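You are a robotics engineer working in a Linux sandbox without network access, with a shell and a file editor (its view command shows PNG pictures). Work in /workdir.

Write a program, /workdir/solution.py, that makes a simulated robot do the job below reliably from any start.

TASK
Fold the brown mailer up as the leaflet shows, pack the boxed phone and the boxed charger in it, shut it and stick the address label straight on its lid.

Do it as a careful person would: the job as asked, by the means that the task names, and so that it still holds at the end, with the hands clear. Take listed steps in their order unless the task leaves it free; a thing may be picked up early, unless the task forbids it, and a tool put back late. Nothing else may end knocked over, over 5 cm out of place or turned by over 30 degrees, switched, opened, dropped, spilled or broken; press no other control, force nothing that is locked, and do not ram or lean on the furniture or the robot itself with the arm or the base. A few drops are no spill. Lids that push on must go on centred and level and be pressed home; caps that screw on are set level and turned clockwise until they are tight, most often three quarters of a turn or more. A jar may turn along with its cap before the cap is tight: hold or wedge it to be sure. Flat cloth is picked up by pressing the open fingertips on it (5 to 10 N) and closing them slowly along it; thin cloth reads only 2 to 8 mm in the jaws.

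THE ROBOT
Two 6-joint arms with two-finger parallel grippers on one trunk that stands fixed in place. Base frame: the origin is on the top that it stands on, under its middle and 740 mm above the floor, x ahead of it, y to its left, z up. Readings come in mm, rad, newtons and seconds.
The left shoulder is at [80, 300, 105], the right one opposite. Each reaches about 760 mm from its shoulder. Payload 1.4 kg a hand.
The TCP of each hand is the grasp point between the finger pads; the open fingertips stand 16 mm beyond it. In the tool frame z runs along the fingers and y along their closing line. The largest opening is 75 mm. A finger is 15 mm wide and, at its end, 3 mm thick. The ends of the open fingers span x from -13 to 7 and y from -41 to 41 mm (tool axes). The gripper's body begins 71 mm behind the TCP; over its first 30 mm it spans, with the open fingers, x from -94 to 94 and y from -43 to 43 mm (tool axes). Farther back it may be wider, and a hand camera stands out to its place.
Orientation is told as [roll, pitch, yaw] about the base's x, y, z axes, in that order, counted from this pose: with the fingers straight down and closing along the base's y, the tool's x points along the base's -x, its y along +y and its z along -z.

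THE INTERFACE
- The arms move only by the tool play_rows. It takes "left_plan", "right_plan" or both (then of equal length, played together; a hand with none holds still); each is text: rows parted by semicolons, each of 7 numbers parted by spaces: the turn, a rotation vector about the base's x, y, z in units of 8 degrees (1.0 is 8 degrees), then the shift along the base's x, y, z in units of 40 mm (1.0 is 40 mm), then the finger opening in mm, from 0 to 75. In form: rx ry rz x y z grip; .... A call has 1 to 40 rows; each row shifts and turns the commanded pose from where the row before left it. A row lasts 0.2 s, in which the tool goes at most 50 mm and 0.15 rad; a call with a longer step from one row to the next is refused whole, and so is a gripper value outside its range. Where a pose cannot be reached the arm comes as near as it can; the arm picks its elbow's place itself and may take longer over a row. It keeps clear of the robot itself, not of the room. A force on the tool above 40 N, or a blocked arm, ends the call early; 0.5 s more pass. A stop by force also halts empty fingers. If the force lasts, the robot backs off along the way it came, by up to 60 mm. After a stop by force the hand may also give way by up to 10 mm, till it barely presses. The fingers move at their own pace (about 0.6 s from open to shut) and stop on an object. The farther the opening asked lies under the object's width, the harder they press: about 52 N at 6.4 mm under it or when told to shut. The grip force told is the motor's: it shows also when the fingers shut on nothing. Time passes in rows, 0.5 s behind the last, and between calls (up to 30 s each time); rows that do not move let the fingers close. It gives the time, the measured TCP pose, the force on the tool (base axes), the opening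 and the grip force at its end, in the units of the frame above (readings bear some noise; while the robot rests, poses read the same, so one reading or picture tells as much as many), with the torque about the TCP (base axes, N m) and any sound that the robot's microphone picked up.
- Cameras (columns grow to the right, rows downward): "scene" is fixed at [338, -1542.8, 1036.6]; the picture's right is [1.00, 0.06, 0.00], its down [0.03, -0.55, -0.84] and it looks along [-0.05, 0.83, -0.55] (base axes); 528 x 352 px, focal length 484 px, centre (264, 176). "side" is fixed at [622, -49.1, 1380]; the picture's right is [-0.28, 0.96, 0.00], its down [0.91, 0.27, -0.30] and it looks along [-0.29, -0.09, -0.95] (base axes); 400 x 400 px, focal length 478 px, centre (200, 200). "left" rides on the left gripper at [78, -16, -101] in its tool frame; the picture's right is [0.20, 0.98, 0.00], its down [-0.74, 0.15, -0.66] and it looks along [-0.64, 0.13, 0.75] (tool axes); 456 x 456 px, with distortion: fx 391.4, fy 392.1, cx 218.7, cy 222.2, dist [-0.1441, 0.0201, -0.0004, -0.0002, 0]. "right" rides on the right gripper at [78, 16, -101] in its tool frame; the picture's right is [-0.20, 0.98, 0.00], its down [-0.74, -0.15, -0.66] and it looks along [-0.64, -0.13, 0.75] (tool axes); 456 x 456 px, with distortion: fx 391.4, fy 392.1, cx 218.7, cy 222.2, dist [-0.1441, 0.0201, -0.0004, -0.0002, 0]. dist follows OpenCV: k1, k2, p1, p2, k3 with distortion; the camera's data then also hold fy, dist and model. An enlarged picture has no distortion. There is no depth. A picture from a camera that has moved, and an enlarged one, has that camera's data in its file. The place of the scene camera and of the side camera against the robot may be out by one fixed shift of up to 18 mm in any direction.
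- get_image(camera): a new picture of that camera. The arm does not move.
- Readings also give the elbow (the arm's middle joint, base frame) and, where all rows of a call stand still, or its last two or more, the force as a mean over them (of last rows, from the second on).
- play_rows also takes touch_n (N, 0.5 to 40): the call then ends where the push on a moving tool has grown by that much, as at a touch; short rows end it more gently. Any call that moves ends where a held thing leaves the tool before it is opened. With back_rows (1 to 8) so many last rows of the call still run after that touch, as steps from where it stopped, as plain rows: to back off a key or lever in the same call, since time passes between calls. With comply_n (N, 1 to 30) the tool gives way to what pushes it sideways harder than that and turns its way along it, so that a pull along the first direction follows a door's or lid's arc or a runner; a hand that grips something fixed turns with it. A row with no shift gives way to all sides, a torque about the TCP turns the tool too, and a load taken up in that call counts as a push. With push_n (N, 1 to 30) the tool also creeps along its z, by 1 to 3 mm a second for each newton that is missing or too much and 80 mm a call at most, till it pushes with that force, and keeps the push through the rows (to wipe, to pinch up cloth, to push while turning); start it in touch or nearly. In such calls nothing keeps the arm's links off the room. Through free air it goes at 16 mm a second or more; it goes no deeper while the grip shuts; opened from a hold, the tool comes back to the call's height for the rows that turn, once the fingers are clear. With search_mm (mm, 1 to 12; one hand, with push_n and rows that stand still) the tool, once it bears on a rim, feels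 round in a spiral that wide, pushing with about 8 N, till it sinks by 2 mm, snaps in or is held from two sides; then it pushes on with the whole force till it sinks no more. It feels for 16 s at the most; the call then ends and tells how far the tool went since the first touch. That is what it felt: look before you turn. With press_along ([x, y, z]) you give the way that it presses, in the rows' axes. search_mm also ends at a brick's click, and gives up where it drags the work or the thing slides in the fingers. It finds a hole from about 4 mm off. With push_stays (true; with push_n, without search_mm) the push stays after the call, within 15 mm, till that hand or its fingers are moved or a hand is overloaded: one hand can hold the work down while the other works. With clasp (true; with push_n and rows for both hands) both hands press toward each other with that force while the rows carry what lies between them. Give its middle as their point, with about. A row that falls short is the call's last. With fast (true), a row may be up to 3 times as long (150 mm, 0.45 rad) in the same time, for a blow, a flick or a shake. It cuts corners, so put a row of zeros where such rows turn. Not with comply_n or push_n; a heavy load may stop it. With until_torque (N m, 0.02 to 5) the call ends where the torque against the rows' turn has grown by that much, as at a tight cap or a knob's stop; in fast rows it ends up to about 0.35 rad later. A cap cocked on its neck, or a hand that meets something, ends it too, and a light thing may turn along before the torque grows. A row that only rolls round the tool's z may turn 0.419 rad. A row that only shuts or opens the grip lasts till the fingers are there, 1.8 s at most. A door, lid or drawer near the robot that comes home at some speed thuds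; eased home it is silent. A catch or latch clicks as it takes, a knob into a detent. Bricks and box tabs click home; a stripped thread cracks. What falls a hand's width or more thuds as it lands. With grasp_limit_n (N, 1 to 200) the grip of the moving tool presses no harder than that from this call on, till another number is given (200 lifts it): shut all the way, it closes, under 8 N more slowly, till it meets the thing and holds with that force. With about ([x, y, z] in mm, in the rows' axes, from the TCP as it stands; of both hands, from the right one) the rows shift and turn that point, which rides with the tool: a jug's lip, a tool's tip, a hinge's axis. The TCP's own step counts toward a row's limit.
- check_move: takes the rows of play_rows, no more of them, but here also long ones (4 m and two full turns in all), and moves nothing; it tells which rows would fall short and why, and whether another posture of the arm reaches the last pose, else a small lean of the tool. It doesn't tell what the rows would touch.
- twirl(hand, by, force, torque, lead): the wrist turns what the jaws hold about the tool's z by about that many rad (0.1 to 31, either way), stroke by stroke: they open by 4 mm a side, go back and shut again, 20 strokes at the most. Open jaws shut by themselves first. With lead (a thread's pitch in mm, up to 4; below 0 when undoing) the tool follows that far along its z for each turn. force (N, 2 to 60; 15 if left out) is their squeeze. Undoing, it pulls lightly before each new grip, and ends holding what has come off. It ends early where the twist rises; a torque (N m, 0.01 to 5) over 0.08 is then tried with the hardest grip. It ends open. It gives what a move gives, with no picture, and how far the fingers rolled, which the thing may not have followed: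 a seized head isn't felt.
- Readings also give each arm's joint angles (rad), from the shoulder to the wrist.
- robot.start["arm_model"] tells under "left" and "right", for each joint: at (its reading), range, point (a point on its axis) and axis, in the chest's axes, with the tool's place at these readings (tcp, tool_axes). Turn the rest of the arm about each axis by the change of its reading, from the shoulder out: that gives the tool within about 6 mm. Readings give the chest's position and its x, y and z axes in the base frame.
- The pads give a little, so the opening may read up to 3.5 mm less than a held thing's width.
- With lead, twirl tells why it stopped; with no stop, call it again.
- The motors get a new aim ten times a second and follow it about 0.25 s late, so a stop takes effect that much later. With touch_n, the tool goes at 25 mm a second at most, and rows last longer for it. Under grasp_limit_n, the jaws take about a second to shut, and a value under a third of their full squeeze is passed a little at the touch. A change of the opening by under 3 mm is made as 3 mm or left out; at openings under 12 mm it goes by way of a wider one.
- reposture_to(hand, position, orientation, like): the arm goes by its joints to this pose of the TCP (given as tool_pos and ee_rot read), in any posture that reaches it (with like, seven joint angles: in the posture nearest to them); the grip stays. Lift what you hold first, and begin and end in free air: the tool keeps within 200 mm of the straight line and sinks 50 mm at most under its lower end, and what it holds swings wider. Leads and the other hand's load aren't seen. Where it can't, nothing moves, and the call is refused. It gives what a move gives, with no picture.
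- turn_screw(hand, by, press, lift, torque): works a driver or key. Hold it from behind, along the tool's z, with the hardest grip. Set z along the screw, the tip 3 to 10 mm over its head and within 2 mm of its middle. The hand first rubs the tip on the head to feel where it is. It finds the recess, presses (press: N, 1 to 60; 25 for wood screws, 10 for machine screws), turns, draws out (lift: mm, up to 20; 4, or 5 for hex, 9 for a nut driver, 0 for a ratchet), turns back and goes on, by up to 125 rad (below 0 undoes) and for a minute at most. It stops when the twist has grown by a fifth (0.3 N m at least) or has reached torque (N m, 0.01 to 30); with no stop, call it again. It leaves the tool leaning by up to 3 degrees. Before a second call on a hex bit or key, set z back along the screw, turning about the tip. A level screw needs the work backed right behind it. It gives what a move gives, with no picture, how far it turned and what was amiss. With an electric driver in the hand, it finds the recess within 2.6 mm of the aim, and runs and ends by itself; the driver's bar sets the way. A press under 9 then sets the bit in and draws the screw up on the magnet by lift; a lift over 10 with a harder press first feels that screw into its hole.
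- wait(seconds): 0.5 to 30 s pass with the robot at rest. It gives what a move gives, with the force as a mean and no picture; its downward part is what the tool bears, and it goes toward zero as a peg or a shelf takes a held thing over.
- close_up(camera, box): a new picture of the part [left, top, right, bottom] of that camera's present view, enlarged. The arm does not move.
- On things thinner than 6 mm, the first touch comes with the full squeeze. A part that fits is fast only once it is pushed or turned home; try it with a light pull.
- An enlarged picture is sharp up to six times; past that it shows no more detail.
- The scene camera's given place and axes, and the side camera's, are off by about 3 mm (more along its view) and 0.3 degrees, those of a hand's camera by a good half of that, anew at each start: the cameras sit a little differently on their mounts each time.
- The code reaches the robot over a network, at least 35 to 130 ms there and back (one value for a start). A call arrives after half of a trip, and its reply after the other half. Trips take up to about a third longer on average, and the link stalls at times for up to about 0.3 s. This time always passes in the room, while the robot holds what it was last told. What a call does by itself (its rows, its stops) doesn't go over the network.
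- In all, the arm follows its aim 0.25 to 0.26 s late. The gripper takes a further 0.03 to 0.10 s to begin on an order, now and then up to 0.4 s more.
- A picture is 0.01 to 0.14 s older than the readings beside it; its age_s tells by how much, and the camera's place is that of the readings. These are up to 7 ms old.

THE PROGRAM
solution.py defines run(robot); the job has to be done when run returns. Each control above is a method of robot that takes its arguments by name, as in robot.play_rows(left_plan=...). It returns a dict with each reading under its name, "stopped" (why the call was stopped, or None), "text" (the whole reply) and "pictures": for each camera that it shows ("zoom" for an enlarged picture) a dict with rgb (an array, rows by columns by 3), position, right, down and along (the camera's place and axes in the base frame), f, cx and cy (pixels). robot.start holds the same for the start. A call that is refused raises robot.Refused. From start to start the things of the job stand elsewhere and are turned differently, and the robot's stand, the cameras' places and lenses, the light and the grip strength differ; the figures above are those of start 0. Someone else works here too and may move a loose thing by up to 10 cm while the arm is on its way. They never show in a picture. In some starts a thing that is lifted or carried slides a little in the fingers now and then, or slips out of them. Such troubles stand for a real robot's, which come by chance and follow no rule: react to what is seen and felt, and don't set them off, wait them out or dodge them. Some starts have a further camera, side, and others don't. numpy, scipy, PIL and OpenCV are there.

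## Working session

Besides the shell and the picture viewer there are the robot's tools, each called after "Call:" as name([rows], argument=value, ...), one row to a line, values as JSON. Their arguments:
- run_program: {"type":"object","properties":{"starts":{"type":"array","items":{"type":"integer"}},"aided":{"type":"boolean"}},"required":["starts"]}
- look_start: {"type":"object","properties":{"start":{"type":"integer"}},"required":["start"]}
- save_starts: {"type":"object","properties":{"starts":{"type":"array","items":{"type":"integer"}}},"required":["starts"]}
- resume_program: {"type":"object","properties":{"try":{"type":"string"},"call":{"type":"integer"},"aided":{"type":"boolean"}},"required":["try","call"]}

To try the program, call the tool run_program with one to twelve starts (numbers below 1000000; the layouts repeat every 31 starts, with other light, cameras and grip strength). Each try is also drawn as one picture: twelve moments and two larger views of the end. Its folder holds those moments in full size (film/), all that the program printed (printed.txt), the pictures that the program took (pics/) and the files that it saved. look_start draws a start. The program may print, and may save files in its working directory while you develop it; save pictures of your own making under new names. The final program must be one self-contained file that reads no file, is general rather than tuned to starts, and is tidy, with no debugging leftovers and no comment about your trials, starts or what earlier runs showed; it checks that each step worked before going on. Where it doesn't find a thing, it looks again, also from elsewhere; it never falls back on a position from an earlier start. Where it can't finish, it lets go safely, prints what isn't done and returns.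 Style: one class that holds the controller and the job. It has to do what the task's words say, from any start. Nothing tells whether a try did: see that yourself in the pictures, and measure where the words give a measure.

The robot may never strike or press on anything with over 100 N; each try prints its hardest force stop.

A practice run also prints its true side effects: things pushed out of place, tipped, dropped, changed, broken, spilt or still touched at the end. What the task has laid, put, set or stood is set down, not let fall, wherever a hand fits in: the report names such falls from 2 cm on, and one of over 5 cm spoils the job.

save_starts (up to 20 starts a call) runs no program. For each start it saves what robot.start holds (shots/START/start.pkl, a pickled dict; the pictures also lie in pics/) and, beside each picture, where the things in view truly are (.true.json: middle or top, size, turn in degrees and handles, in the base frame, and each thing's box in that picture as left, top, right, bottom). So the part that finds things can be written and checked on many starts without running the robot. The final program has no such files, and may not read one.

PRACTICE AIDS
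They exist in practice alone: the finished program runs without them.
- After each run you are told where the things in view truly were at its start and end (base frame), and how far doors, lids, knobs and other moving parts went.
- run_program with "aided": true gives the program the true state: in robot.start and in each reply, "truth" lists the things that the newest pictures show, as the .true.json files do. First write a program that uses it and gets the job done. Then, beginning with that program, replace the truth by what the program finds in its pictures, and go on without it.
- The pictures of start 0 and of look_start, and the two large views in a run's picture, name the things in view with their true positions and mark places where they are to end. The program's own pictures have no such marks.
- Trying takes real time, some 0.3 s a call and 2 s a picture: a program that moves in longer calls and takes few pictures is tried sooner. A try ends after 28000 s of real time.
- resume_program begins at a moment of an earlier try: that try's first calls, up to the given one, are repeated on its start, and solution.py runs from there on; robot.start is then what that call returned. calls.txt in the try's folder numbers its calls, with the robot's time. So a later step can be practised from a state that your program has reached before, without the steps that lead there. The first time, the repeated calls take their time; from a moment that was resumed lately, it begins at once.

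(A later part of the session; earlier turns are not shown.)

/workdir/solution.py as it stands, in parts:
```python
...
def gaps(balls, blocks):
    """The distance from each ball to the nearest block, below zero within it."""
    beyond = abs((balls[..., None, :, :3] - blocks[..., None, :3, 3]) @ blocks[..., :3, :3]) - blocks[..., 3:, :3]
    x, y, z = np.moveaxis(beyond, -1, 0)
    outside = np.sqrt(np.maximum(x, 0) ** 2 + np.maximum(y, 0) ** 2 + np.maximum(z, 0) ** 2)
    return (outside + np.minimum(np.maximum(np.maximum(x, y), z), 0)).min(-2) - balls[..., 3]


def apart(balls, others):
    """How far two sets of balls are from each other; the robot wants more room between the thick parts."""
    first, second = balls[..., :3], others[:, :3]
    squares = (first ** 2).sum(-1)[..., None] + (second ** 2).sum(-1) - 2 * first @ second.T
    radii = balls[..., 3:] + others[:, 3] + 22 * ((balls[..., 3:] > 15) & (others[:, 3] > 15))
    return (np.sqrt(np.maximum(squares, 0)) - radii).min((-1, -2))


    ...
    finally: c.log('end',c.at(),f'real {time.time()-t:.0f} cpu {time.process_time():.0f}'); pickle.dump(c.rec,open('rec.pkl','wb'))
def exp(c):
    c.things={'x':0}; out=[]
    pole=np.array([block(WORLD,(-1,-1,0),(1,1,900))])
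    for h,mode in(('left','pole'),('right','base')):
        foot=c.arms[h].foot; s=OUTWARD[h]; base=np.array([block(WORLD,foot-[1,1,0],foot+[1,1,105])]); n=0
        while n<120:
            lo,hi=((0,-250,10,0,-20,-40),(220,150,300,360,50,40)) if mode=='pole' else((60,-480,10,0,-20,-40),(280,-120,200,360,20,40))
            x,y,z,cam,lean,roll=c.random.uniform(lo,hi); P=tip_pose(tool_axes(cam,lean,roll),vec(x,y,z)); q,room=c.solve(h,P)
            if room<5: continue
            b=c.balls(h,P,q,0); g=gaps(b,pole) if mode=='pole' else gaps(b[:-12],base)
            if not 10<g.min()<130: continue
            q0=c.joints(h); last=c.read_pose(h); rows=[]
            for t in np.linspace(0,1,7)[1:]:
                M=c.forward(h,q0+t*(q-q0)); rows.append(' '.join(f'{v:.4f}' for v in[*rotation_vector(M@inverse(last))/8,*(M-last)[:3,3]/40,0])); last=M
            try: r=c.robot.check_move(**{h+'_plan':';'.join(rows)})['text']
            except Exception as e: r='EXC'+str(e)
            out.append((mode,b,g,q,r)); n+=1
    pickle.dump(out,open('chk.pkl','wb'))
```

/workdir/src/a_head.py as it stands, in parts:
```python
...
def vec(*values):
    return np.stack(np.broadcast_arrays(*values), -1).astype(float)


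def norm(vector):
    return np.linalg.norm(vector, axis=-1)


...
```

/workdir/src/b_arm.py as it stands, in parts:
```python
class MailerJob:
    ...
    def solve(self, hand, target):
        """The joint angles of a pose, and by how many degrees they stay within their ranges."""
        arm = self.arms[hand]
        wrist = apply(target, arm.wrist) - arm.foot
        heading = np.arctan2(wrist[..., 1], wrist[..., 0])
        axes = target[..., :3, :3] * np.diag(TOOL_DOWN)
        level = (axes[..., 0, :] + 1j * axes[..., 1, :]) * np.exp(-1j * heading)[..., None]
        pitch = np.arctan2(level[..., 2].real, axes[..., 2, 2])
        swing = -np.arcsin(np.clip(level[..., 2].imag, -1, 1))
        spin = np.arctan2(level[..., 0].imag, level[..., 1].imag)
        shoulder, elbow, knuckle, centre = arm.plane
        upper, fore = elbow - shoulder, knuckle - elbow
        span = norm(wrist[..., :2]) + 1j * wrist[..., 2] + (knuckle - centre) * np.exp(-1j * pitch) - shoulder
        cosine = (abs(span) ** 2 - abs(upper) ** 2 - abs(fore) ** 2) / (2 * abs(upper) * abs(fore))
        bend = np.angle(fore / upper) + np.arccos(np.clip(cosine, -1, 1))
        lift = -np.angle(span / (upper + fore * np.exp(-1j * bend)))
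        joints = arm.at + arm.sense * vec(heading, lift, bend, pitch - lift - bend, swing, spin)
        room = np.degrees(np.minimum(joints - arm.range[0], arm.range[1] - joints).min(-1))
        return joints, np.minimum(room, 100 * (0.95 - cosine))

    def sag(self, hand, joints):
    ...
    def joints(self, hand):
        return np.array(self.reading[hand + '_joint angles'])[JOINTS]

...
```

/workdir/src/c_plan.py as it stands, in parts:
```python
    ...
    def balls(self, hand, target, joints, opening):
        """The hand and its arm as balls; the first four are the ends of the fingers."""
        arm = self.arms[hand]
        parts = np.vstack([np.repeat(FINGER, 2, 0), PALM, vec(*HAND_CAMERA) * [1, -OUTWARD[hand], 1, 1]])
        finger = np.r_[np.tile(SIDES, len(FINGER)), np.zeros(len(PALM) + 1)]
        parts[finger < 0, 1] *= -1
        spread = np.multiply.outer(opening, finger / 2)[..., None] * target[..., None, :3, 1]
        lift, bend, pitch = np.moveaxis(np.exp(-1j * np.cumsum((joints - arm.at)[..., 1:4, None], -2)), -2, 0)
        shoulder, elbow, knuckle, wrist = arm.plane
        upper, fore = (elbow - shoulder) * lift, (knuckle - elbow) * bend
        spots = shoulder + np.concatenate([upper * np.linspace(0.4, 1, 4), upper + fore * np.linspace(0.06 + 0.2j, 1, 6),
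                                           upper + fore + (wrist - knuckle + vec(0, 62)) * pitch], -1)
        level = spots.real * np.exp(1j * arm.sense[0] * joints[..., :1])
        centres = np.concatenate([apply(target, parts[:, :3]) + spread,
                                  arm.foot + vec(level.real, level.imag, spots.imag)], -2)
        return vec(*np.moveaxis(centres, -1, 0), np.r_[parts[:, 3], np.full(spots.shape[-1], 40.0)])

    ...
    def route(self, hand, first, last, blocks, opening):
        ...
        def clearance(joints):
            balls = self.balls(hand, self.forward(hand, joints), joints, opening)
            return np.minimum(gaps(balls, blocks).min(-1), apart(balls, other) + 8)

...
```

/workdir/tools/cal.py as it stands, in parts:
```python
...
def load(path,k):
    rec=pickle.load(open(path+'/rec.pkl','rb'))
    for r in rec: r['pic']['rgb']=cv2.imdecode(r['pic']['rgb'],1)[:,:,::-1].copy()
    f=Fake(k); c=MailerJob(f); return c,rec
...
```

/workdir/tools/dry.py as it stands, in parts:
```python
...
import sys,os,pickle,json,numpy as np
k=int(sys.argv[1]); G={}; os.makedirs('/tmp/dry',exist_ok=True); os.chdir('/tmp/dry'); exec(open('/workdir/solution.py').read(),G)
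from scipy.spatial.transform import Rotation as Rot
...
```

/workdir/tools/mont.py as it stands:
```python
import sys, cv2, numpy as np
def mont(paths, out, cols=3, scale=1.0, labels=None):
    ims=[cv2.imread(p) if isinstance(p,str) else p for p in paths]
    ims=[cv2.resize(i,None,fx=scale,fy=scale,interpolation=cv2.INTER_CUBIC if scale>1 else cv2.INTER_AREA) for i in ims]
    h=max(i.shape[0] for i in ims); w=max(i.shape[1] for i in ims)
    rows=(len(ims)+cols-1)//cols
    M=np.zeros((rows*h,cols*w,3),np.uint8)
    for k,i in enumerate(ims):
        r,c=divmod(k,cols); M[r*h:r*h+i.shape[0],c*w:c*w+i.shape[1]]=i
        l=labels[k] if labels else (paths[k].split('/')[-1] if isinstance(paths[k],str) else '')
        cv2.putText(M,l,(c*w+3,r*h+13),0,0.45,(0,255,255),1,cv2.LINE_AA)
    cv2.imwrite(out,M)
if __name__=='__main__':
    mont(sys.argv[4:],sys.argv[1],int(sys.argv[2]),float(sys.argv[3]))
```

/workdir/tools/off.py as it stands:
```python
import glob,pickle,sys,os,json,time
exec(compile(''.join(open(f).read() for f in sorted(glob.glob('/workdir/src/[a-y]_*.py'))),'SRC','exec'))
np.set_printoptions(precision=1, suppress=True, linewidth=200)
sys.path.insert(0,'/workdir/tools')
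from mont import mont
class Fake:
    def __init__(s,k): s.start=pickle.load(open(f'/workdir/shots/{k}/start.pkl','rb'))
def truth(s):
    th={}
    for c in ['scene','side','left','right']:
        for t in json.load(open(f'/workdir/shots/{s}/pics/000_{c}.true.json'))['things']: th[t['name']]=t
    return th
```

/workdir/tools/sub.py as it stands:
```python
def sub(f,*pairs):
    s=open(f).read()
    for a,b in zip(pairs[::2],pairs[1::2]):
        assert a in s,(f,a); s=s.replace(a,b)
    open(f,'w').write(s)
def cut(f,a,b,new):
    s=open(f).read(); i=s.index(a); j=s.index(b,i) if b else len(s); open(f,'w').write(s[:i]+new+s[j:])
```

Call:
run_program(starts=[15], aided=true)

```text
start 15: the program ran to its end; ended at 16 s after 240 calls; force stops 0; side effects: none; picture: runs/063_start15/film.png
truly, at the start (base frame, mm): brown mailer middle [223.0, -184.0, 2.0], turned 80.0 degrees; boxed phone middle [272.0, -572.0, 9.0], turned 122.0 degrees; brown mailer inside top [219.0, -183.0, 3.0], turned 80.0 degrees; boxed charger middle [114.0, -630.0, 10.0], turned 125.0 degrees; address label middle [252.0, 181.0, 75.0], turned 99.0 degrees; brown mailer left front ear middle [295.0, -333.0, 2.0], turned to -0.0 degrees (shut 90.0, open 0.0); brown mailer front wall middle [320.0, -201.0, 2.0], turned to 0.0 degrees (shut 90.0, open 0.0); label feeder middle [215.0, 175.0, 38.0], turned 99.0 degrees; brown mailer left outer wall middle [198.0, -321.0, 2.0], turned to 0.0 degrees (shut 90.0, open 0.0); brown mailer left wall top middle [192.0, -356.0, 2.0], turned to 0.0 degrees (shut 90.0, open 0.0); brown mailer left inner wall middle [186.0, -389.0, 2.0], turned to 0.0 degrees (shut 90.0, open 0.0); brown mailer right front ear middle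 [343.0, -68.0, 2.0], turned to -0.0 degrees (shut 90.0, open 0.0); brown mailer right outer wall middle [248.0, -46.0, 2.0], turned to 0.0 degrees (shut 90.0, open 0.0); brown mailer left back ear middle [104.0, -299.0, 2.0], turned to 0.0 degrees (shut 90.0, open 0.0); brown mailer back wall middle [127.0, -166.0, 2.0], turned to -0.0 degrees (shut 90.0, open 0.0); brown mailer right inner wall middle [261.0, 22.0, 2.0], turned to 0.0 degrees (shut 90.0, open 0.0)
truly, at the end (base frame, mm): brown mailer middle [223.0, -184.0, 2.0], turned 80.0 degrees; boxed phone middle [272.0, -572.0, 9.0], turned 122.0 degrees; brown mailer inside top [219.0, -183.0, 3.0], turned 80.0 degrees; boxed charger middle [114.0, -630.0, 10.0], turned 125.0 degrees; address label middle [252.0, 181.0, 75.0], turned 99.0 degrees; brown mailer left front ear middle [295.0, -333.0, 2.0], turned to -0.0 degrees (shut 90.0, open 0.0); brown mailer front wall middle [320.0, -201.0, 2.0], turned to 0.0 degrees (shut 90.0, open 0.0); label feeder middle [215.0, 175.0, 38.0], turned 99.0 degrees; brown mailer left outer wall middle [198.0, -321.0, 2.0], turned to 0.0 degrees (shut 90.0, open 0.0); brown mailer left wall top middle [192.0, -356.0, 2.0], turned to 0.0 degrees (shut 90.0, open 0.0); brown mailer left inner wall middle [186.0, -389.0, 2.0], turned to 0.0 degrees (shut 90.0, open 0.0); brown mailer right front ear middle [343.0, -68.0, 2.0], turned to -0.0 degrees (shut 90.0, open 0.0); brown mailer right outer wall middle [248.0, -46.0, 2.0], turned to 0.0 degrees (shut 90.0, open 0.0); brown mailer left back ear middle [104.0, -299.0, 2.0], turned to 0.0 degrees (shut 90.0, open 0.0); brown mailer back wall middle [127.0, -166.0, 2.0], turned to -0.0 degrees (shut 90.0, open 0.0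); brown mailer right inner wall middle [261.0, 22.0, 2.0], turned to 0.0 degrees (shut 90.0, open 0.0)
truly, parts that move: brown mailer left front ear turns from 90 (shut) to 0 (open) degrees: -0 at the start, -0 to -0 on the way, -0 at the end; brown mailer front wall turns from 90 (shut) to 0 (open) degrees: 0 at the start, 0 to 0 on the way, 0 at the end; brown mailer left outer wall turns from 90 (shut) to 0 (open) degrees: 0 at the start, 0 to 0 on the way, 0 at the end; brown mailer left wall top turns from 90 (shut) to 0 (open) degrees: 0 at the start, 0 to 0 on the way, 0 at the end; brown mailer left inner wall turns from 90 (shut) to 0 (open) degrees: 0 at the start, 0 to 0 on the way, 0 at the end; brown mailer right front ear turns from 90 (shut) to 0 (open) degrees: -0 at the start, -0 to -0 on the way, -0 at the end; brown mailer right outer wall turns from 90 (shut) to 0 (open) degrees: 0 at the start, 0 to 0 on the way, 0 at the end; brown mailer left back ear turns from 90 (shut) to 0 (open) degrees: 0 at the start, 0 to 0 on the way, 0 at the end
```

```bash
cd /workdir; cat runs/063_*/log.txt; python3 - <<'E'
import pickle,glob,numpy as np,re
o=pickle.load(open(glob.glob('runs/063_*/chk.pkl')[0],'rb'))
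print({re.sub(r'[\d.]+','N',r[4])[:260] for r in o})
for m in('pole','base'):
    L=sorted([r for r in o if r[0]==m],key=lambda r:r[2].min())
    print(m,' '.join(f"{r[2].min():.0f}"+(f"*[{r[2].argmin()},z{r[1][r[2].argmin(),2]:.0f}]" if 'body' in r[4] else '') for r in L))
E
```

```text
end #240 0s real 39 cpu 2
{"left hand would fall short: row N, N (row N: the arm would meet the robot's body; short by N mm and N rad; no clear posture reaches the last pose from here; it does with the tool turned by [N, N, N] rad about the base axes)", 'left hand would fall short: row N (row N: the arm would meet the other arm; short by N mm and N rad; no clear posture reaches the last pose from here)', "left hand would fall short: row N (row N: the arm would meet the robot's body; short by N mm and N rad; another posture of the arm reaches the last pose)", 'every row is in reach', "right hand would fall short: row N (row N: the arm would meet the robot's body; short by N mm and N rad; no clear posture reaches the last pose from here; it does with the tool turned by [-N, N, N] rad about the base axes)", "left hand would fall short: row N (row N: the arm would meet the robot's body; short by N mm and N rad; no clear posture reaches the last pose from here; it does with the tool turned by [N, N, N] rad about the base axes)", "right hand would fall short: row N (row N: the arm would meet the robot's body; short by N mm and N rad; no clear posture reaches the last pose from here; it does with the tool turned by [N, -N, N] rad about the base axes)", "right hand would fall short: row N (row N: the arm would meet the robot's body; short by N mm and N rad; no clear posture reaches the last pose from here; it does with the tool turned by [-N, -N, N] rad about the base axes)", "right hand would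 fall short: row N (row N: the arm would meet the robot's body; short by N mm and N rad; no clear posture reaches the last pose from here; it does with the tool turned by [N, N, N] rad about the base axes)", "left hand would fall short: row N (row N: the arm would meet the robot's body; short by N mm and N rad; no clear posture reaches the last pose from here)", "left hand would fall short: row N (row N: the arm would meet the robot's body; short by N mm and N rad; no clear posture reaches the last pose from here; it does with the tool turned by [N, N, -N] rad about the base axes)", "right hand would fall short: row N (row N: the arm would meet the robot's body; short by N mm and N rad; no clear posture reaches the last pose from here; it does with the tool turned by [N, -N, -N] rad about the base axes)", "right hand would fall short: row N (row N: the arm would meet the robot's body; short by N mm and N rad; no clear posture reaches the last pose from here; it does with the tool turned by [N, N, -N] rad about the base axes)", "right hand would fall short: row N, N (row N: the arm would meet the robot's body; short by N mm and N rad; no clear posture reaches the last pose from here)", "left hand would fall short: row N (row N: the arm would meet the robot's body; short by N mm and N rad; no clear posture reaches the last pose from here; it does with the tool turned by [-N, N, N] rad about the base axes)", "right hand would fall short: row N, N (row N: the arm would meet the robot's body; short by N mm and N rad; no clear posture reaches the last pose from here; it does with the tool turned by [-N, N, -N] rad about the base axes)", 'left hand would fall short: row N (row N: the arm would meet the other arm; short by N mm and N rad; no clear posture reaches the last pose from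 here; it does with the tool turned by [-N, N, -N] rad about the base axes)', "right hand would fall short: row N (row N: the arm would meet the robot's body; short by N mm and N rad; no clear posture reaches the last pose from here)", "left hand would fall short: row N, N (row N: the arm would meet the robot's body; short by N mm and N rad; no clear posture reaches the last pose from here; it does with the tool turned by [N, -N, N] rad about the base axes)", "right hand would fall short: row N (row N: the arm would meet the robot's body; short by N mm and N rad; no clear posture reaches the last pose from here; it does with the tool turned by [-N, N, -N] rad about the base axes)", 'left hand would fall short: row N (row N: the arm would meet the other arm; short by N mm and N rad; no clear posture reaches the last pose from here; it does with the tool turned by [-N, -N, N] rad about the base axes)', "left hand would fall short: row N (row N: the arm would meet the robot's body; short by N mm and N rad; no clear posture reaches the last pose from here; it does with the tool turned by [-N, N, -N] rad about the base axes)"}
pole 11 11*[37,z199] 13 15*[49,z186] 15 15 16 16*[36,z166] 17*[25,z152] 17*[44,z320] 18 18 19 20 21*[20,z146] 21 21 22 23 23 24*[37,z58] 24*[25,z159] 24*[45,z299] 26 27*[28,z137] 27 29*[24,z268] 30 30*[47,z262] 31 32 32 32 33 33 34*[49,z216] 35 36 37 40 40 40 42 42*[0,z245] 43 43 45 49 51 54 56 56 56 58 59 60 61 62 64 65 66 66 67 70 71 71 71 73 73 73 73 74 74 74 75 78 83 86*[43,z328] 88 88 88 88*[37,z195] 90*[20,z242] 90 91 91 92 93 93 93 94*[49,z229] 94 94 95 97 98 99 99 102 102 103 104 104 104 106 107 110 110 110 112 112 113 113 114*[20,z217] 114 118 119 122 123 127
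base 17*[7,z45] 21*[36,z120] 21*[37,z88] 28*[9,z63] 31*[37,z150] 31*[22,z127] 31*[24,z118] 32*[37,z139] 34*[30,z74] 35*[37,z145] 36*[2,z54] 38*[37,z160] 38*[37,z139] 40*[27,z138] 41*[37,z143] 42*[37,z152] 43*[28,z148] 43*[37,z153] 45*[24,z141] 46*[37,z126] 47*[24,z97] 49*[24,z144] 49*[18,z112] 50*[22,z127] 51*[1,z33] 52*[30,z124] 53*[27,z90] 53*[22,z133] 55*[37,z127] 55*[15,z126] 56*[37,z167] 60 60*[37,z181] 60*[4,z96] 60*[37,z162] 61 61*[4,z118] 62 64 66*[37,z189] 67 68*[32,z158] 71*[37,z188] 73*[22,z112] 74*[24,z147] 75 76 77*[22,z183] 78*[37,z186] 80 80*[22,z174] 80*[28,z164] 82 82 83*[25,z105] 83 83 84*[24,z119] 85 87*[9,z104] 88 88 89*[24,z148] 89 90*[22,z153] 91 92 92 92 96 97 97 97 98*[22,z131] 99 101 101 104 105 105 105 106 106 106 107 109 109 110 110 110 110 111 111 111 111 113 114 115 116 116 117 117 118 119 119 120 120 121 123 123 124 124 124 124 124 124 127 128 129 129
```

```bash
cd /workdir; cat > /tmp/s.py <<'E'
exec(open('/workdir/tools/off.py').read())
o=pickle.load(open(glob.glob('runs/063_*/chk.pkl')[0],'rb'))
L=[]
for m,b,g,q,r in o:
    if 'other arm' in r or (m=='pole' and g.min()<45): continue
    foot=vec(60,300 if m=='pole' else -300,0); own=np.vstack([[(*foot[:2],30,40),(*foot[:2],95,40)],b[38:42],b[42:46]])
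    d=norm(b[:38,None,:3]-own[:,:3])-b[:38,3:]-own[:,3]
    L.append((d[:,:6].min(),d[:,6:].min(),'body' in r,np.unravel_index(d[:,:6].argmin(),(38,6)),np.degrees(q).round()))
L.sort(key=lambda l:l[0])
print(' '.join(f'{l[0]:.0f}'+'*'*l[2] for l in L))
for l in L:
    if l[2] and l[0]>20: print(l)
print(sorted(round(l[1]) for l in L if not l[2])[:20])
E
python3 /tmp/s.py
```

```text
-30* -26* -22* -20* -18* -17* -17* -13* -12* -9* -4* -3* -2* -1* -1* -0* -0* 0* 1 2* 4* 6 6* 6 6* 7* 8 8* 9* 10 10* 11* 11* 12* 12* 12* 12* 14* 14* 14 15* 15* 16* 16 18* 19* 20* 21 22 23 25 26* 26 27 28 31 32* 33 35* 36 36 36 37* 38 38 41 43 44 44* 46 46 47 47 47 47* 48* 48* 48* 49* 49 50 52 54 54 54* 55* 56* 59 62 62* 62 62 63 65 65 66 66 67 69 69 70 71 71 74 76 76 77 77 78 78 79 79 79 79 80 81 81 82 82 83 83 83 84 84 85 86 86 86 88 88 89 89 91 94 98 99 102 103 103 105 112 120 121 124 125 126 127 129 130 135 139 141 142 147 147 148 149 150 150 160 161 164 166 173 174 184 185 186 186 189 191 192 196 197 198 200 207 207 208 209 211 211* 212 212 217 218 222 227 227 229 234
(np.float64(25.648629074900967), np.float64(71.85838561557861), True, (np.int64(37), np.int64(2)), array([128., -51., 140.,  59., 117., -15.]))
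(np.float64(32.33256146062733), np.float64(79.03916791598502), True, (np.int64(24), np.int64(1)), array([ 62., -67., 165.,  46.,  93., -54.]))
(np.float64(35.26668203950824), np.float64(68.1024133585664), True, (np.int64(22), np.int64(1)), array([-65., -23., 147.,  63.,  84.,  40.]))
(np.float64(37.10645453348668), np.float64(71.47276270511213), True, (np.int64(37), np.int64(2)), array([103., -27., 148.,  60., 122., -33.]))
(np.float64(44.36246591165397), np.float64(75.51501121571184), True, (np.int64(25), np.int64(1)), array([ 84., -52., 157.,  53., 110., 105.]))
(np.float64(46.85634938210133), np.float64(60.03061014011439), True, (np.int64(22), np.int64(1)), array([ 15., -72., 141.,  73.,  82.,  64.]))
(np.float64(47.887232108492), np.float64(61.8802628696798), True, (np.int64(28), np.int64(1)), array([ 10., -50., 141.,  71.,  83., 111.]))
(np.float64(48.042958301179894), np.float64(64.31050288701354), True, (np.int64(30), np.int64(1)), array([ 55., -40., 144.,  68.,  86., 105.]))
(np.float64(48.418971067647064), np.float64(63.47721993665476), True, (np.int64(22), np.int64(1)), array([-88., -70., 143.,  69., 103.,  85.]))
(np.float64(48.8351118706323), np.float64(55.69278117430646), True, (np.int64(9), np.int64(1)), array([-84., -15., 137.,  79.,  86.,  54.]))
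(np.float64(54.29933856102525), np.float64(71.17501378636112), True, (np.int64(22), np.int64(1)), array([117., -36., 146.,  59., 107., -50.]))
(np.float64(54.732409850683155), np.float64(59.669732805954084), True, (np.int64(24), np.int64(1)), array([-70., -24., 139.,  74.,  87., -65.]))
(np.float64(55.785466594072844), np.float64(59.63759343718206), True, (np.int64(22), np.int64(1)), array([-71., -31., 138.,  74., 111.,  76.]))
(np.float64(61.77532492218063), np.float64(68.9491585427725), True, (np.int64(22), np.int64(1)), array([ 42., -23., 142.,  63.,  68.,  38.]))
(np.float64(210.9986521423636), np.float64(72.69465217725374), True, (np.int64(33), np.int64(5)), array([77., 44., 66., 57., 73., 70.]))
[52, 52, 52, 52, 52, 53, 53, 54, 55, 55, 56, 56, 56, 56, 56, 56, 56, 56, 56, 56]
```

```bash
cd /workdir; cat >> /tmp/s.py <<'E'
print(*[(int(l[4][2]),int(l[4][3]),round(l[0])) for l in sorted(L,key=lambda l:l[4][2]) if l[2]][:30])
print(*[(int(l[4][2]),int(l[4][3])) for l in sorted(L,key=lambda l:-l[4][2]) if not l[2]][:30])
print(sorted(int(l[4][2]+l[4][3]/2) for l in L if l[2]),sorted(int(l[4][2]+l[4][3]/2) for l in L if not l[2])[-40:])
E
python3 /tmp/s.py | tail -3
```

```text
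(66, 57, 211) (132, 71, 7) (137, 79, -26) (137, 64, 15) (137, 79, 49) (138, 75, -17) (138, 79, -9) (138, 74, 56) (139, 81, -30) (139, 74, 55) (140, 74, -22) (140, 67, 2) (140, 59, 26) (141, 73, 47) (141, 71, 48) (142, 76, -4) (142, 56, 10) (142, 61, 11) (142, 59, 20) (142, 63, 62) (143, 54, 6) (143, 43, 18) (143, 69, 48) (144, 75, 0) (144, 78, 12) (144, 68, 48) (145, 73, -1) (146, 82, -1) (146, 56, 0) (146, 83, 11)
(163, 49) (160, 29) (158, 43) (158, 25) (156, 41) (156, 38) (155, 51) (154, 34) (153, 32) (152, 38) (150, 44) (149, 35) (149, 8) (148, 54) (147, 52) (146, 64) (146, 54) (146, 39) (145, 59) (144, 52) (144, 56) (144, 53) (144, 57) (142, 62) (141, 52) (141, 59) (141, 44) (138, 77) (138, 71) (138, 48)
[94, 164, 167, 169, 169, 170, 170, 171, 172, 173, 173, 174, 175, 175, 175, 175, 176, 176, 176, 176, 176, 177, 177, 177, 177, 177, 178, 178, 178, 178, 179, 180, 181, 181, 183, 183, 183, 184, 184, 184, 185, 185, 186, 187, 187, 187, 187, 188, 188, 189, 190, 191, 192, 194, 196] [168, 169, 169, 169, 169, 170, 170, 170, 170, 170, 170, 170, 170, 171, 171, 171, 171, 171, 172, 172, 172, 172, 172, 172, 173, 173, 173, 173, 174, 174, 174, 174, 175, 175, 176, 176, 178, 179, 180, 187]
```

```bash
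cd /workdir; python3 - <<'E'
exec(open('tools/sub.py').read())
sub('src/b_arm.py',"""        return joints, np.minimum(room, 100 * (0.95 - cosine))
""","""        return joints, np.min([room, 100 * (0.95 - cosine), self.unfolded(joints)], 0)

    @staticmethod
    def unfolded(joints):
        \"\"\"By how many degrees the elbow may bend further before the hand meets its own arm.\"\"\"
        return 169 - np.degrees(joints[..., 2] + joints[..., 3] / 2)
""")
sub('src/c_plan.py',"upper * np.linspace(0.4, 1, 4)","upper * np.linspace(0, 1, 5)","np.minimum(gaps(balls, blocks).min(-1), apart(balls, other) + 8)","np.min([gaps(balls, blocks).min(-1), apart(balls, other) + 8, 6 * self.unfolded(joints)], 0)")
E
ls -t dev | head -20 | tr '\n' ' '; for r in $(ls -d runs/04[0-9]* runs/05[0-9]*); do python3 - $r <<'E'
import sys,re
s=open(sys.argv[1]+'/solution.py').read(); i=s.rfind('def exp(c)'); t=s[i:].split("STATE='")[0]
log=open(sys.argv[1]+'/log.txt').read() if __import__('os').path.exists(sys.argv[1]+'/log.txt') else ''
print(sys.argv[1],len(t),'click'*('click' in log),re.sub(r'\s+',' ',t[12:170]))
E
done
```

```text
y2.py y1.py h.py x8.py flapmap.py wingmap.py x9.py x7.py x4.py x6.py x5.py x3.py x1.py t3.py x2.py t2.py t1.py e5.py help.py maps.py runs/040_start13 774   hold(c,'right',(-20,35),tool_axes(90,15,0),20,0) h='left'; f=1; Y=-10; R=tool_axes(90,0,-52); n='front'; g=(10,12,12); a0=c.folds[n] arc=lambda a,
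runs/041_start13 356   rise(c,'right',80); away(c,'right'); c.sync() carry2(c,'left',flat_pose(325,-10,205),-50,-1,28); c.see('S4',show=False); c.sync() hold(c,'left',(1
runs/042_start13 150   side(c,'right',1); rise(c,'left',80); c.see('done',rad=220,c=(-40,0,80)); c.see('done','scene',rad=220,c=(-40,0,80)); c.mark('side2') 
runs/043_start13 635   h='right'; s=1; c.sync() def fine(tag): c.zoom('side',apply(c.box,(0,s*100,20)),90); c.log(tag,c.opening(h),[c.truth['right '+k]['now'] for k in('oute
runs/044_start13 980 click  h='right'; s=1; c.sync() sk=[(n,s) for n in('outer','rim','inner','front ear','back ear')] def at(Y,z,w): return c.reach(h,apply(c.box,[15,s*Y,z])
runs/045_start13 198   c.see('s',c=(-60,0,130),show=False); c.sync() hold(c,'right',(25,60),tool_axes(90,12),20,0) flap(c,'left',-1); c.mark('flap') wing(c,'left',-1
runs/046_start13 465   c.see('s',c=(-60,0,130),show=False); c.sync() carry2(c,'left',flat_pose(315,0,180),-50,-1,28); c.see('S5',show=False); c.sync() hold(c,'right',(25
runs/047_start13 481   c.see('s',c=(-60,0,130),show=False); c.sync() carry2(c,'left',flat_pose(315,0,180),-50,-1,28); c.see('S5',show=False); c.sync() hold(c,'right',(25
runs/048_start13 270   c.sync(); things(c) carry2(c,'right',flat_pose(250,-10,137),40,1,20); c.see('S6',show=False); c.sync() pack(c,'phone',3); pack(c,'charger',21); aw
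runs/049_start13 771   h='left'; s=-1; c.sync(); sk=['lid','flap',('wing',1),('wing',-1)]; n=lambda q:vec(cos(q),sin(q)) pack(c,'charger',21) if 0 else 0 def at(lam,off=
runs/050_start13 801   h='right'; s=1; c.see('s',show=False); c.sync(); sk=['lid','flap',('wing',1),('wing',-1)]; n=lambda q:vec(cos(q),sin(q)) pack(c,'charger',21) if 0 els
runs/051_start13 83   c.see('s',show=False); c.sync(); shut(c,'right',1); c.mark('shut') 
runs/052_start13 125   c.see('s',show=False); c.sync(); lid_down(c,'right',1); c.mark('creased'); shut(c,'right',1); c.mark('shut') 
runs/053_start13 387   c.see('s',show=False); c.sync() away(c,'right') R=rotation([0,-35,0])@tool_axes(-90,30); Y=-70 W=plan(c,'left',[([-100,Y,60],R,(12,20,20),{}),
runs/054_start13 369   c.see('s',show=False); c.sync() R=rotation([0,-35,0])@tool_axes(90,20); Y=0 W=plan(c,'right',[([-100,Y,60],R,(12,20,20),{}),([-70,Y,36],R,(12,20,2
runs/055_start13 369   c.see('s',show=False); c.sync() R=rotation([0,-35,0])@tool_axes(90,20); Y=0 W=plan(c,'right',[([-100,Y,60],R,(12,20,20),{}),([-70,Y,36],R,(12,20,2
runs/056_start13 499   c.anchor('right'); c.nudge('right',c.box[:3,:3]@vec(-30,0,30)); away(c,'right') c.travel('left',tip_pose(tool_axes(180,20),[330,130,170])); c.mark('cl
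runs/057_start13 108   c.see('s',show=False); c.sync(); c.things.pop('phone',None); take_label(c); c.mark('label') 
runs/058_start13 45   lay_label(c); c.mark('laid') 
runs/059_start13 283   c.see('s',show=False); c.sync(); c.things.pop('phone',None); c.travel('left',tip_pose(tool_axes(180,20),[200,480,200])); take_label(c,['right']); c.mark('
```

```bash
cd /workdir; p(){ python3 - $1 <<'E'
import sys
s=open(sys.argv[1]+'/solution.py').read(); print(s[s.rfind('def exp(c)'):].split("STATE='")[0])
E
}; p runs/044_start13; grep -v '^  plan' runs/044_start13/log.txt | cut -c1-150 | head -40; p runs/055_start13; cut -c1-170 runs/055_start13/log.txt | grep -v '^  plan\|why' | sed 's/fe[+-]=[0-9]* \|be[+-]=[0-9]* \|[ori][+-]=[0-9]* //g' | head -50
```

```text
def exp(c):
    h='right'; s=1; c.sync()
    sk=[(n,s) for n in('outer','rim','inner','front ear','back ear')]
    def at(Y,z,w): return c.reach(h,apply(c.box,[15,s*Y,z]),c.box[:3,:3]@side_axes(s,0,25),(0,12,0),c.surroundings(skip=sk),opening=w,margin=0)[0]
    def fine(tag): c.zoom('side',apply(c.box,(0,s*100,20)),90); c.log(tag,c.opening(h),[c.truth['right '+k]['now'] for k in('outer wall','wall top','inner wall')])
    c.move(h,at(105,85,30),grip=30); c.move(h,at(105,34,30),step=8)
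    for g in(4,2,10):
        c.move(h,grip=0,rest=6,grasp_limit_n=g,tag='sq'); fine('squeeze')
        hit=False
        for k in range(3): c.nudge(h,[0,0,-6],step=2,tag='down'); hit|='click' in c.reading['text']; fine('down')
        c.move(h,grip=20); fine('open'); c.move(h,at(105,34,30),step=8)
        if hit: break
    c.move(h,grip=30,grasp_limit_n=200); rise(c,h,70); c.sync(); c.mark('side2')
    away(c,'right'); away(c,'left'); c.see('done',rad=220,c=(-40,0,80)); c.mark('box')

#282 478s sq r tip[ 14.  105.3  36.2] lag[ 1.  -0.3 -2.2] rl0 F[ 0.7 -0.2 -0.1] w8.9 g20.0
squeeze 8.9 [90.0, 69.2, 110.8]
#284 479s down r tip[ 14.3 104.8  35.2] lag[ 0.7  0.2 -7.2] rl0 F[ 1.5 -0.4 12.5] w8.9 g20.0
down 8.9 [90.0, 69.4, 110.7]
   >> heard: click, click
#286 480s down r tip[ 13.7 105.9  32.4] lag[  1.3  -0.9 -10.4] rl1 F[ 5.8  0.5 22.3] w9.1 g21.4
down 9.1 [89.8, 80.6, 99.8]
#288 482s down r tip[ 13.9 105.6  27.9] lag[  1.1  -0.6 -11.9] rl1 F[ 8.6 -0.2 25.1] w9.2 g21.4
down 9.2 [89.9, 80.6, 99.7]
open 20.2 [89.6, 80.4, 98.9]
MARK side2 295
  T#299 done [322. -14.   2.] -155 0 back=89? front=90? be-=90 fe-=90? i-=98 o-=90 r-=82 lid=-19? be+=90 fe+=90 i+=99 o+=90 r+=80 flap=-1?
MARK box 300
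def exp(c):
    c.see('s',show=False); c.sync()
    R=rotation([0,-35,0])@tool_axes(90,20); Y=0
    W=plan(c,'right',[([-100,Y,60],R,(12,20,20),{}),([-70,Y,36],R,(12,20,20),{})],skip=['back'],tag='stop')
    c.travel('right',W[0],0); c.move('right',W[1],step=5,tag='stop'); c.see('stop',c=(0,0,80),rad=170); c.sync()
    shut(c,'left',-1,t=0,Y=0,F=120); c.mark('shut')

  T#427 s [249.  -9.   2.] 137 0 back=91 front=90 be-=90? fe-=90? w-=98 lid=39 be+=90? fe+=90? w+=87 flap=70
#429 763s stop r tip[-67.7  -0.4  35.4] lag[-2.3  0.4  0.6] rl1 F[-1.8 -2.3  0.4] w0.0 g43.0
  T#430 stop [249.  -9.   2.] 137 0 back=91 front=90 be-=90? fe-=90? w-=98 lid=39 be+=90? fe+=90? w+=87 flap=70?
#434 774s touch l tip[ 39.3   0.5 125.5] lag[-3.2 -2.5  0.7] rl1 F[ 4.8 -1.4 -0.3] w56.8 g0.3
  T#435 touch [248.  -9.   2.] 137 0 back=91 front=90 be-=90? fe-=90? w-=98 o-=90? lid=52 be+=90? fe+=90? w+=88 flap=73
#438 777s f37 l tip[ 35.6  -1.1 119.1] lag[-11.7   0.6   2.1] rl2 F[ 5.7 -0.8 -0.7] w48.0 g1.4
  T#439 f37 [249.  -9.   2.] 137 0 back=91 front=90 be-=90? fe-=90? w-=98 o-=90? lid=55 be+=90? fe+=90? w+=88 flap=91
#441 781s f34 l tip[ 30.4  -0.8 109.9] lag[-14.7   3.2   8.5] rl4 F[ 7.9 -2.8  0.3] w35.9 g1.1
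  T#442 f34 [251. -11.   2.] 137 0 back=89 front=90 be-=90? fe-=90? w-=98 o-=90? lid=60 be+=90? fe+=90? w+=88 flap=116
#444 783s f26 l tip[35.2 -1.2 97.4] lag[-13.9   4.3  11.1] rl4 F[ 7.3 -3.   0.2] w35.9 g2.3
  T#445 f26 [254. -13.   2.] 136 0 back=89 front=90 be-=90? fe-=90? w-=98 o-=90? lid=68 be+=90? fe+=90? w+=88 flap=116
#448 787s f19 l tip[38.7 -0.5 86.1] lag[-15.4   4.1  13.1] rl4 F[ 7.5 -2.5  0.1] w36.0 g2.0
  T#449 f19 [255. -14.   2.] 136 0 back=89 front=90 be-=90? fe-=90? w-=98 o-=90? lid=75 be+=90? fe+=90? w+=89 flap=116
#450 790s let l tip[46.1  0.4 89.9] lag[-1.8 -0.4 -0.1] rl1 F[ 3.8 -1.9 -0.1] w35.9 g1.7
  T#451 let [255. -13.   2.] 136 0 back=91 front=90 be-=90? fe-=90? w-=98 o-=90? lid=73 be+=90? fe+=90? w+=89 flap=101
#452 792s 10 l tip[48.3  1.2 84. ] lag[-1.8 -1.4  0.5] rl0 F[ 4.5 -1.5  0.7] w35.6 g0.1
  T#453 10 [255. -13.   2.] 136 0 back=91 front=90 be-=90? fe-=90? w-=98 o-=90? lid=80 be+=90? fe+=90? w+=89 flap=98
#455 794s 0 l tip[49.7  1.  67.8] lag[-1.4 -4.4  1.6] rl0 F[-3.1  2.7  3.4] w35.6 g0.2
  T#456 0 [255. -13.   2.] 136 0 back=91 front=89 be-=90? fe-=90? w-=98 lid=90 be+=90? fe+=90? w+=89 flap=90
#457 796s press l tip[49.5  1.4 64.9] lag[-1.2 -4.8  4.5] rl0 F[-1.9  2.6  7.9] w35.5 g0.1
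  T#458 pressed [255. -13.   2.] 136 0 back=91 front=89 be-=90? fe-=90? w-=98 lid=91 be+=90? fe+=90? w+=89 flap=89
  T#460 free [254. -12.   2.] 136 0 back=91 front=89 be-=90? fe-=90? w-=98 o-=90? lid=91 be+=90? fe+=90? w+=89 flap=89
  T#463 shut [254. -12.   2.] 136 0 back=91 front=89? be-=90? fe-=90? w-=98 lid=91 be+=90? fe+=90? w+=89 flap=89
  T#464 shut [254. -12.   2.] 136 0 back=91 front=89? be-=90? fe-=90? w-=98 lid=91 be+=90? fe+=90? w+=89 flap=89
MARK shut 465
```

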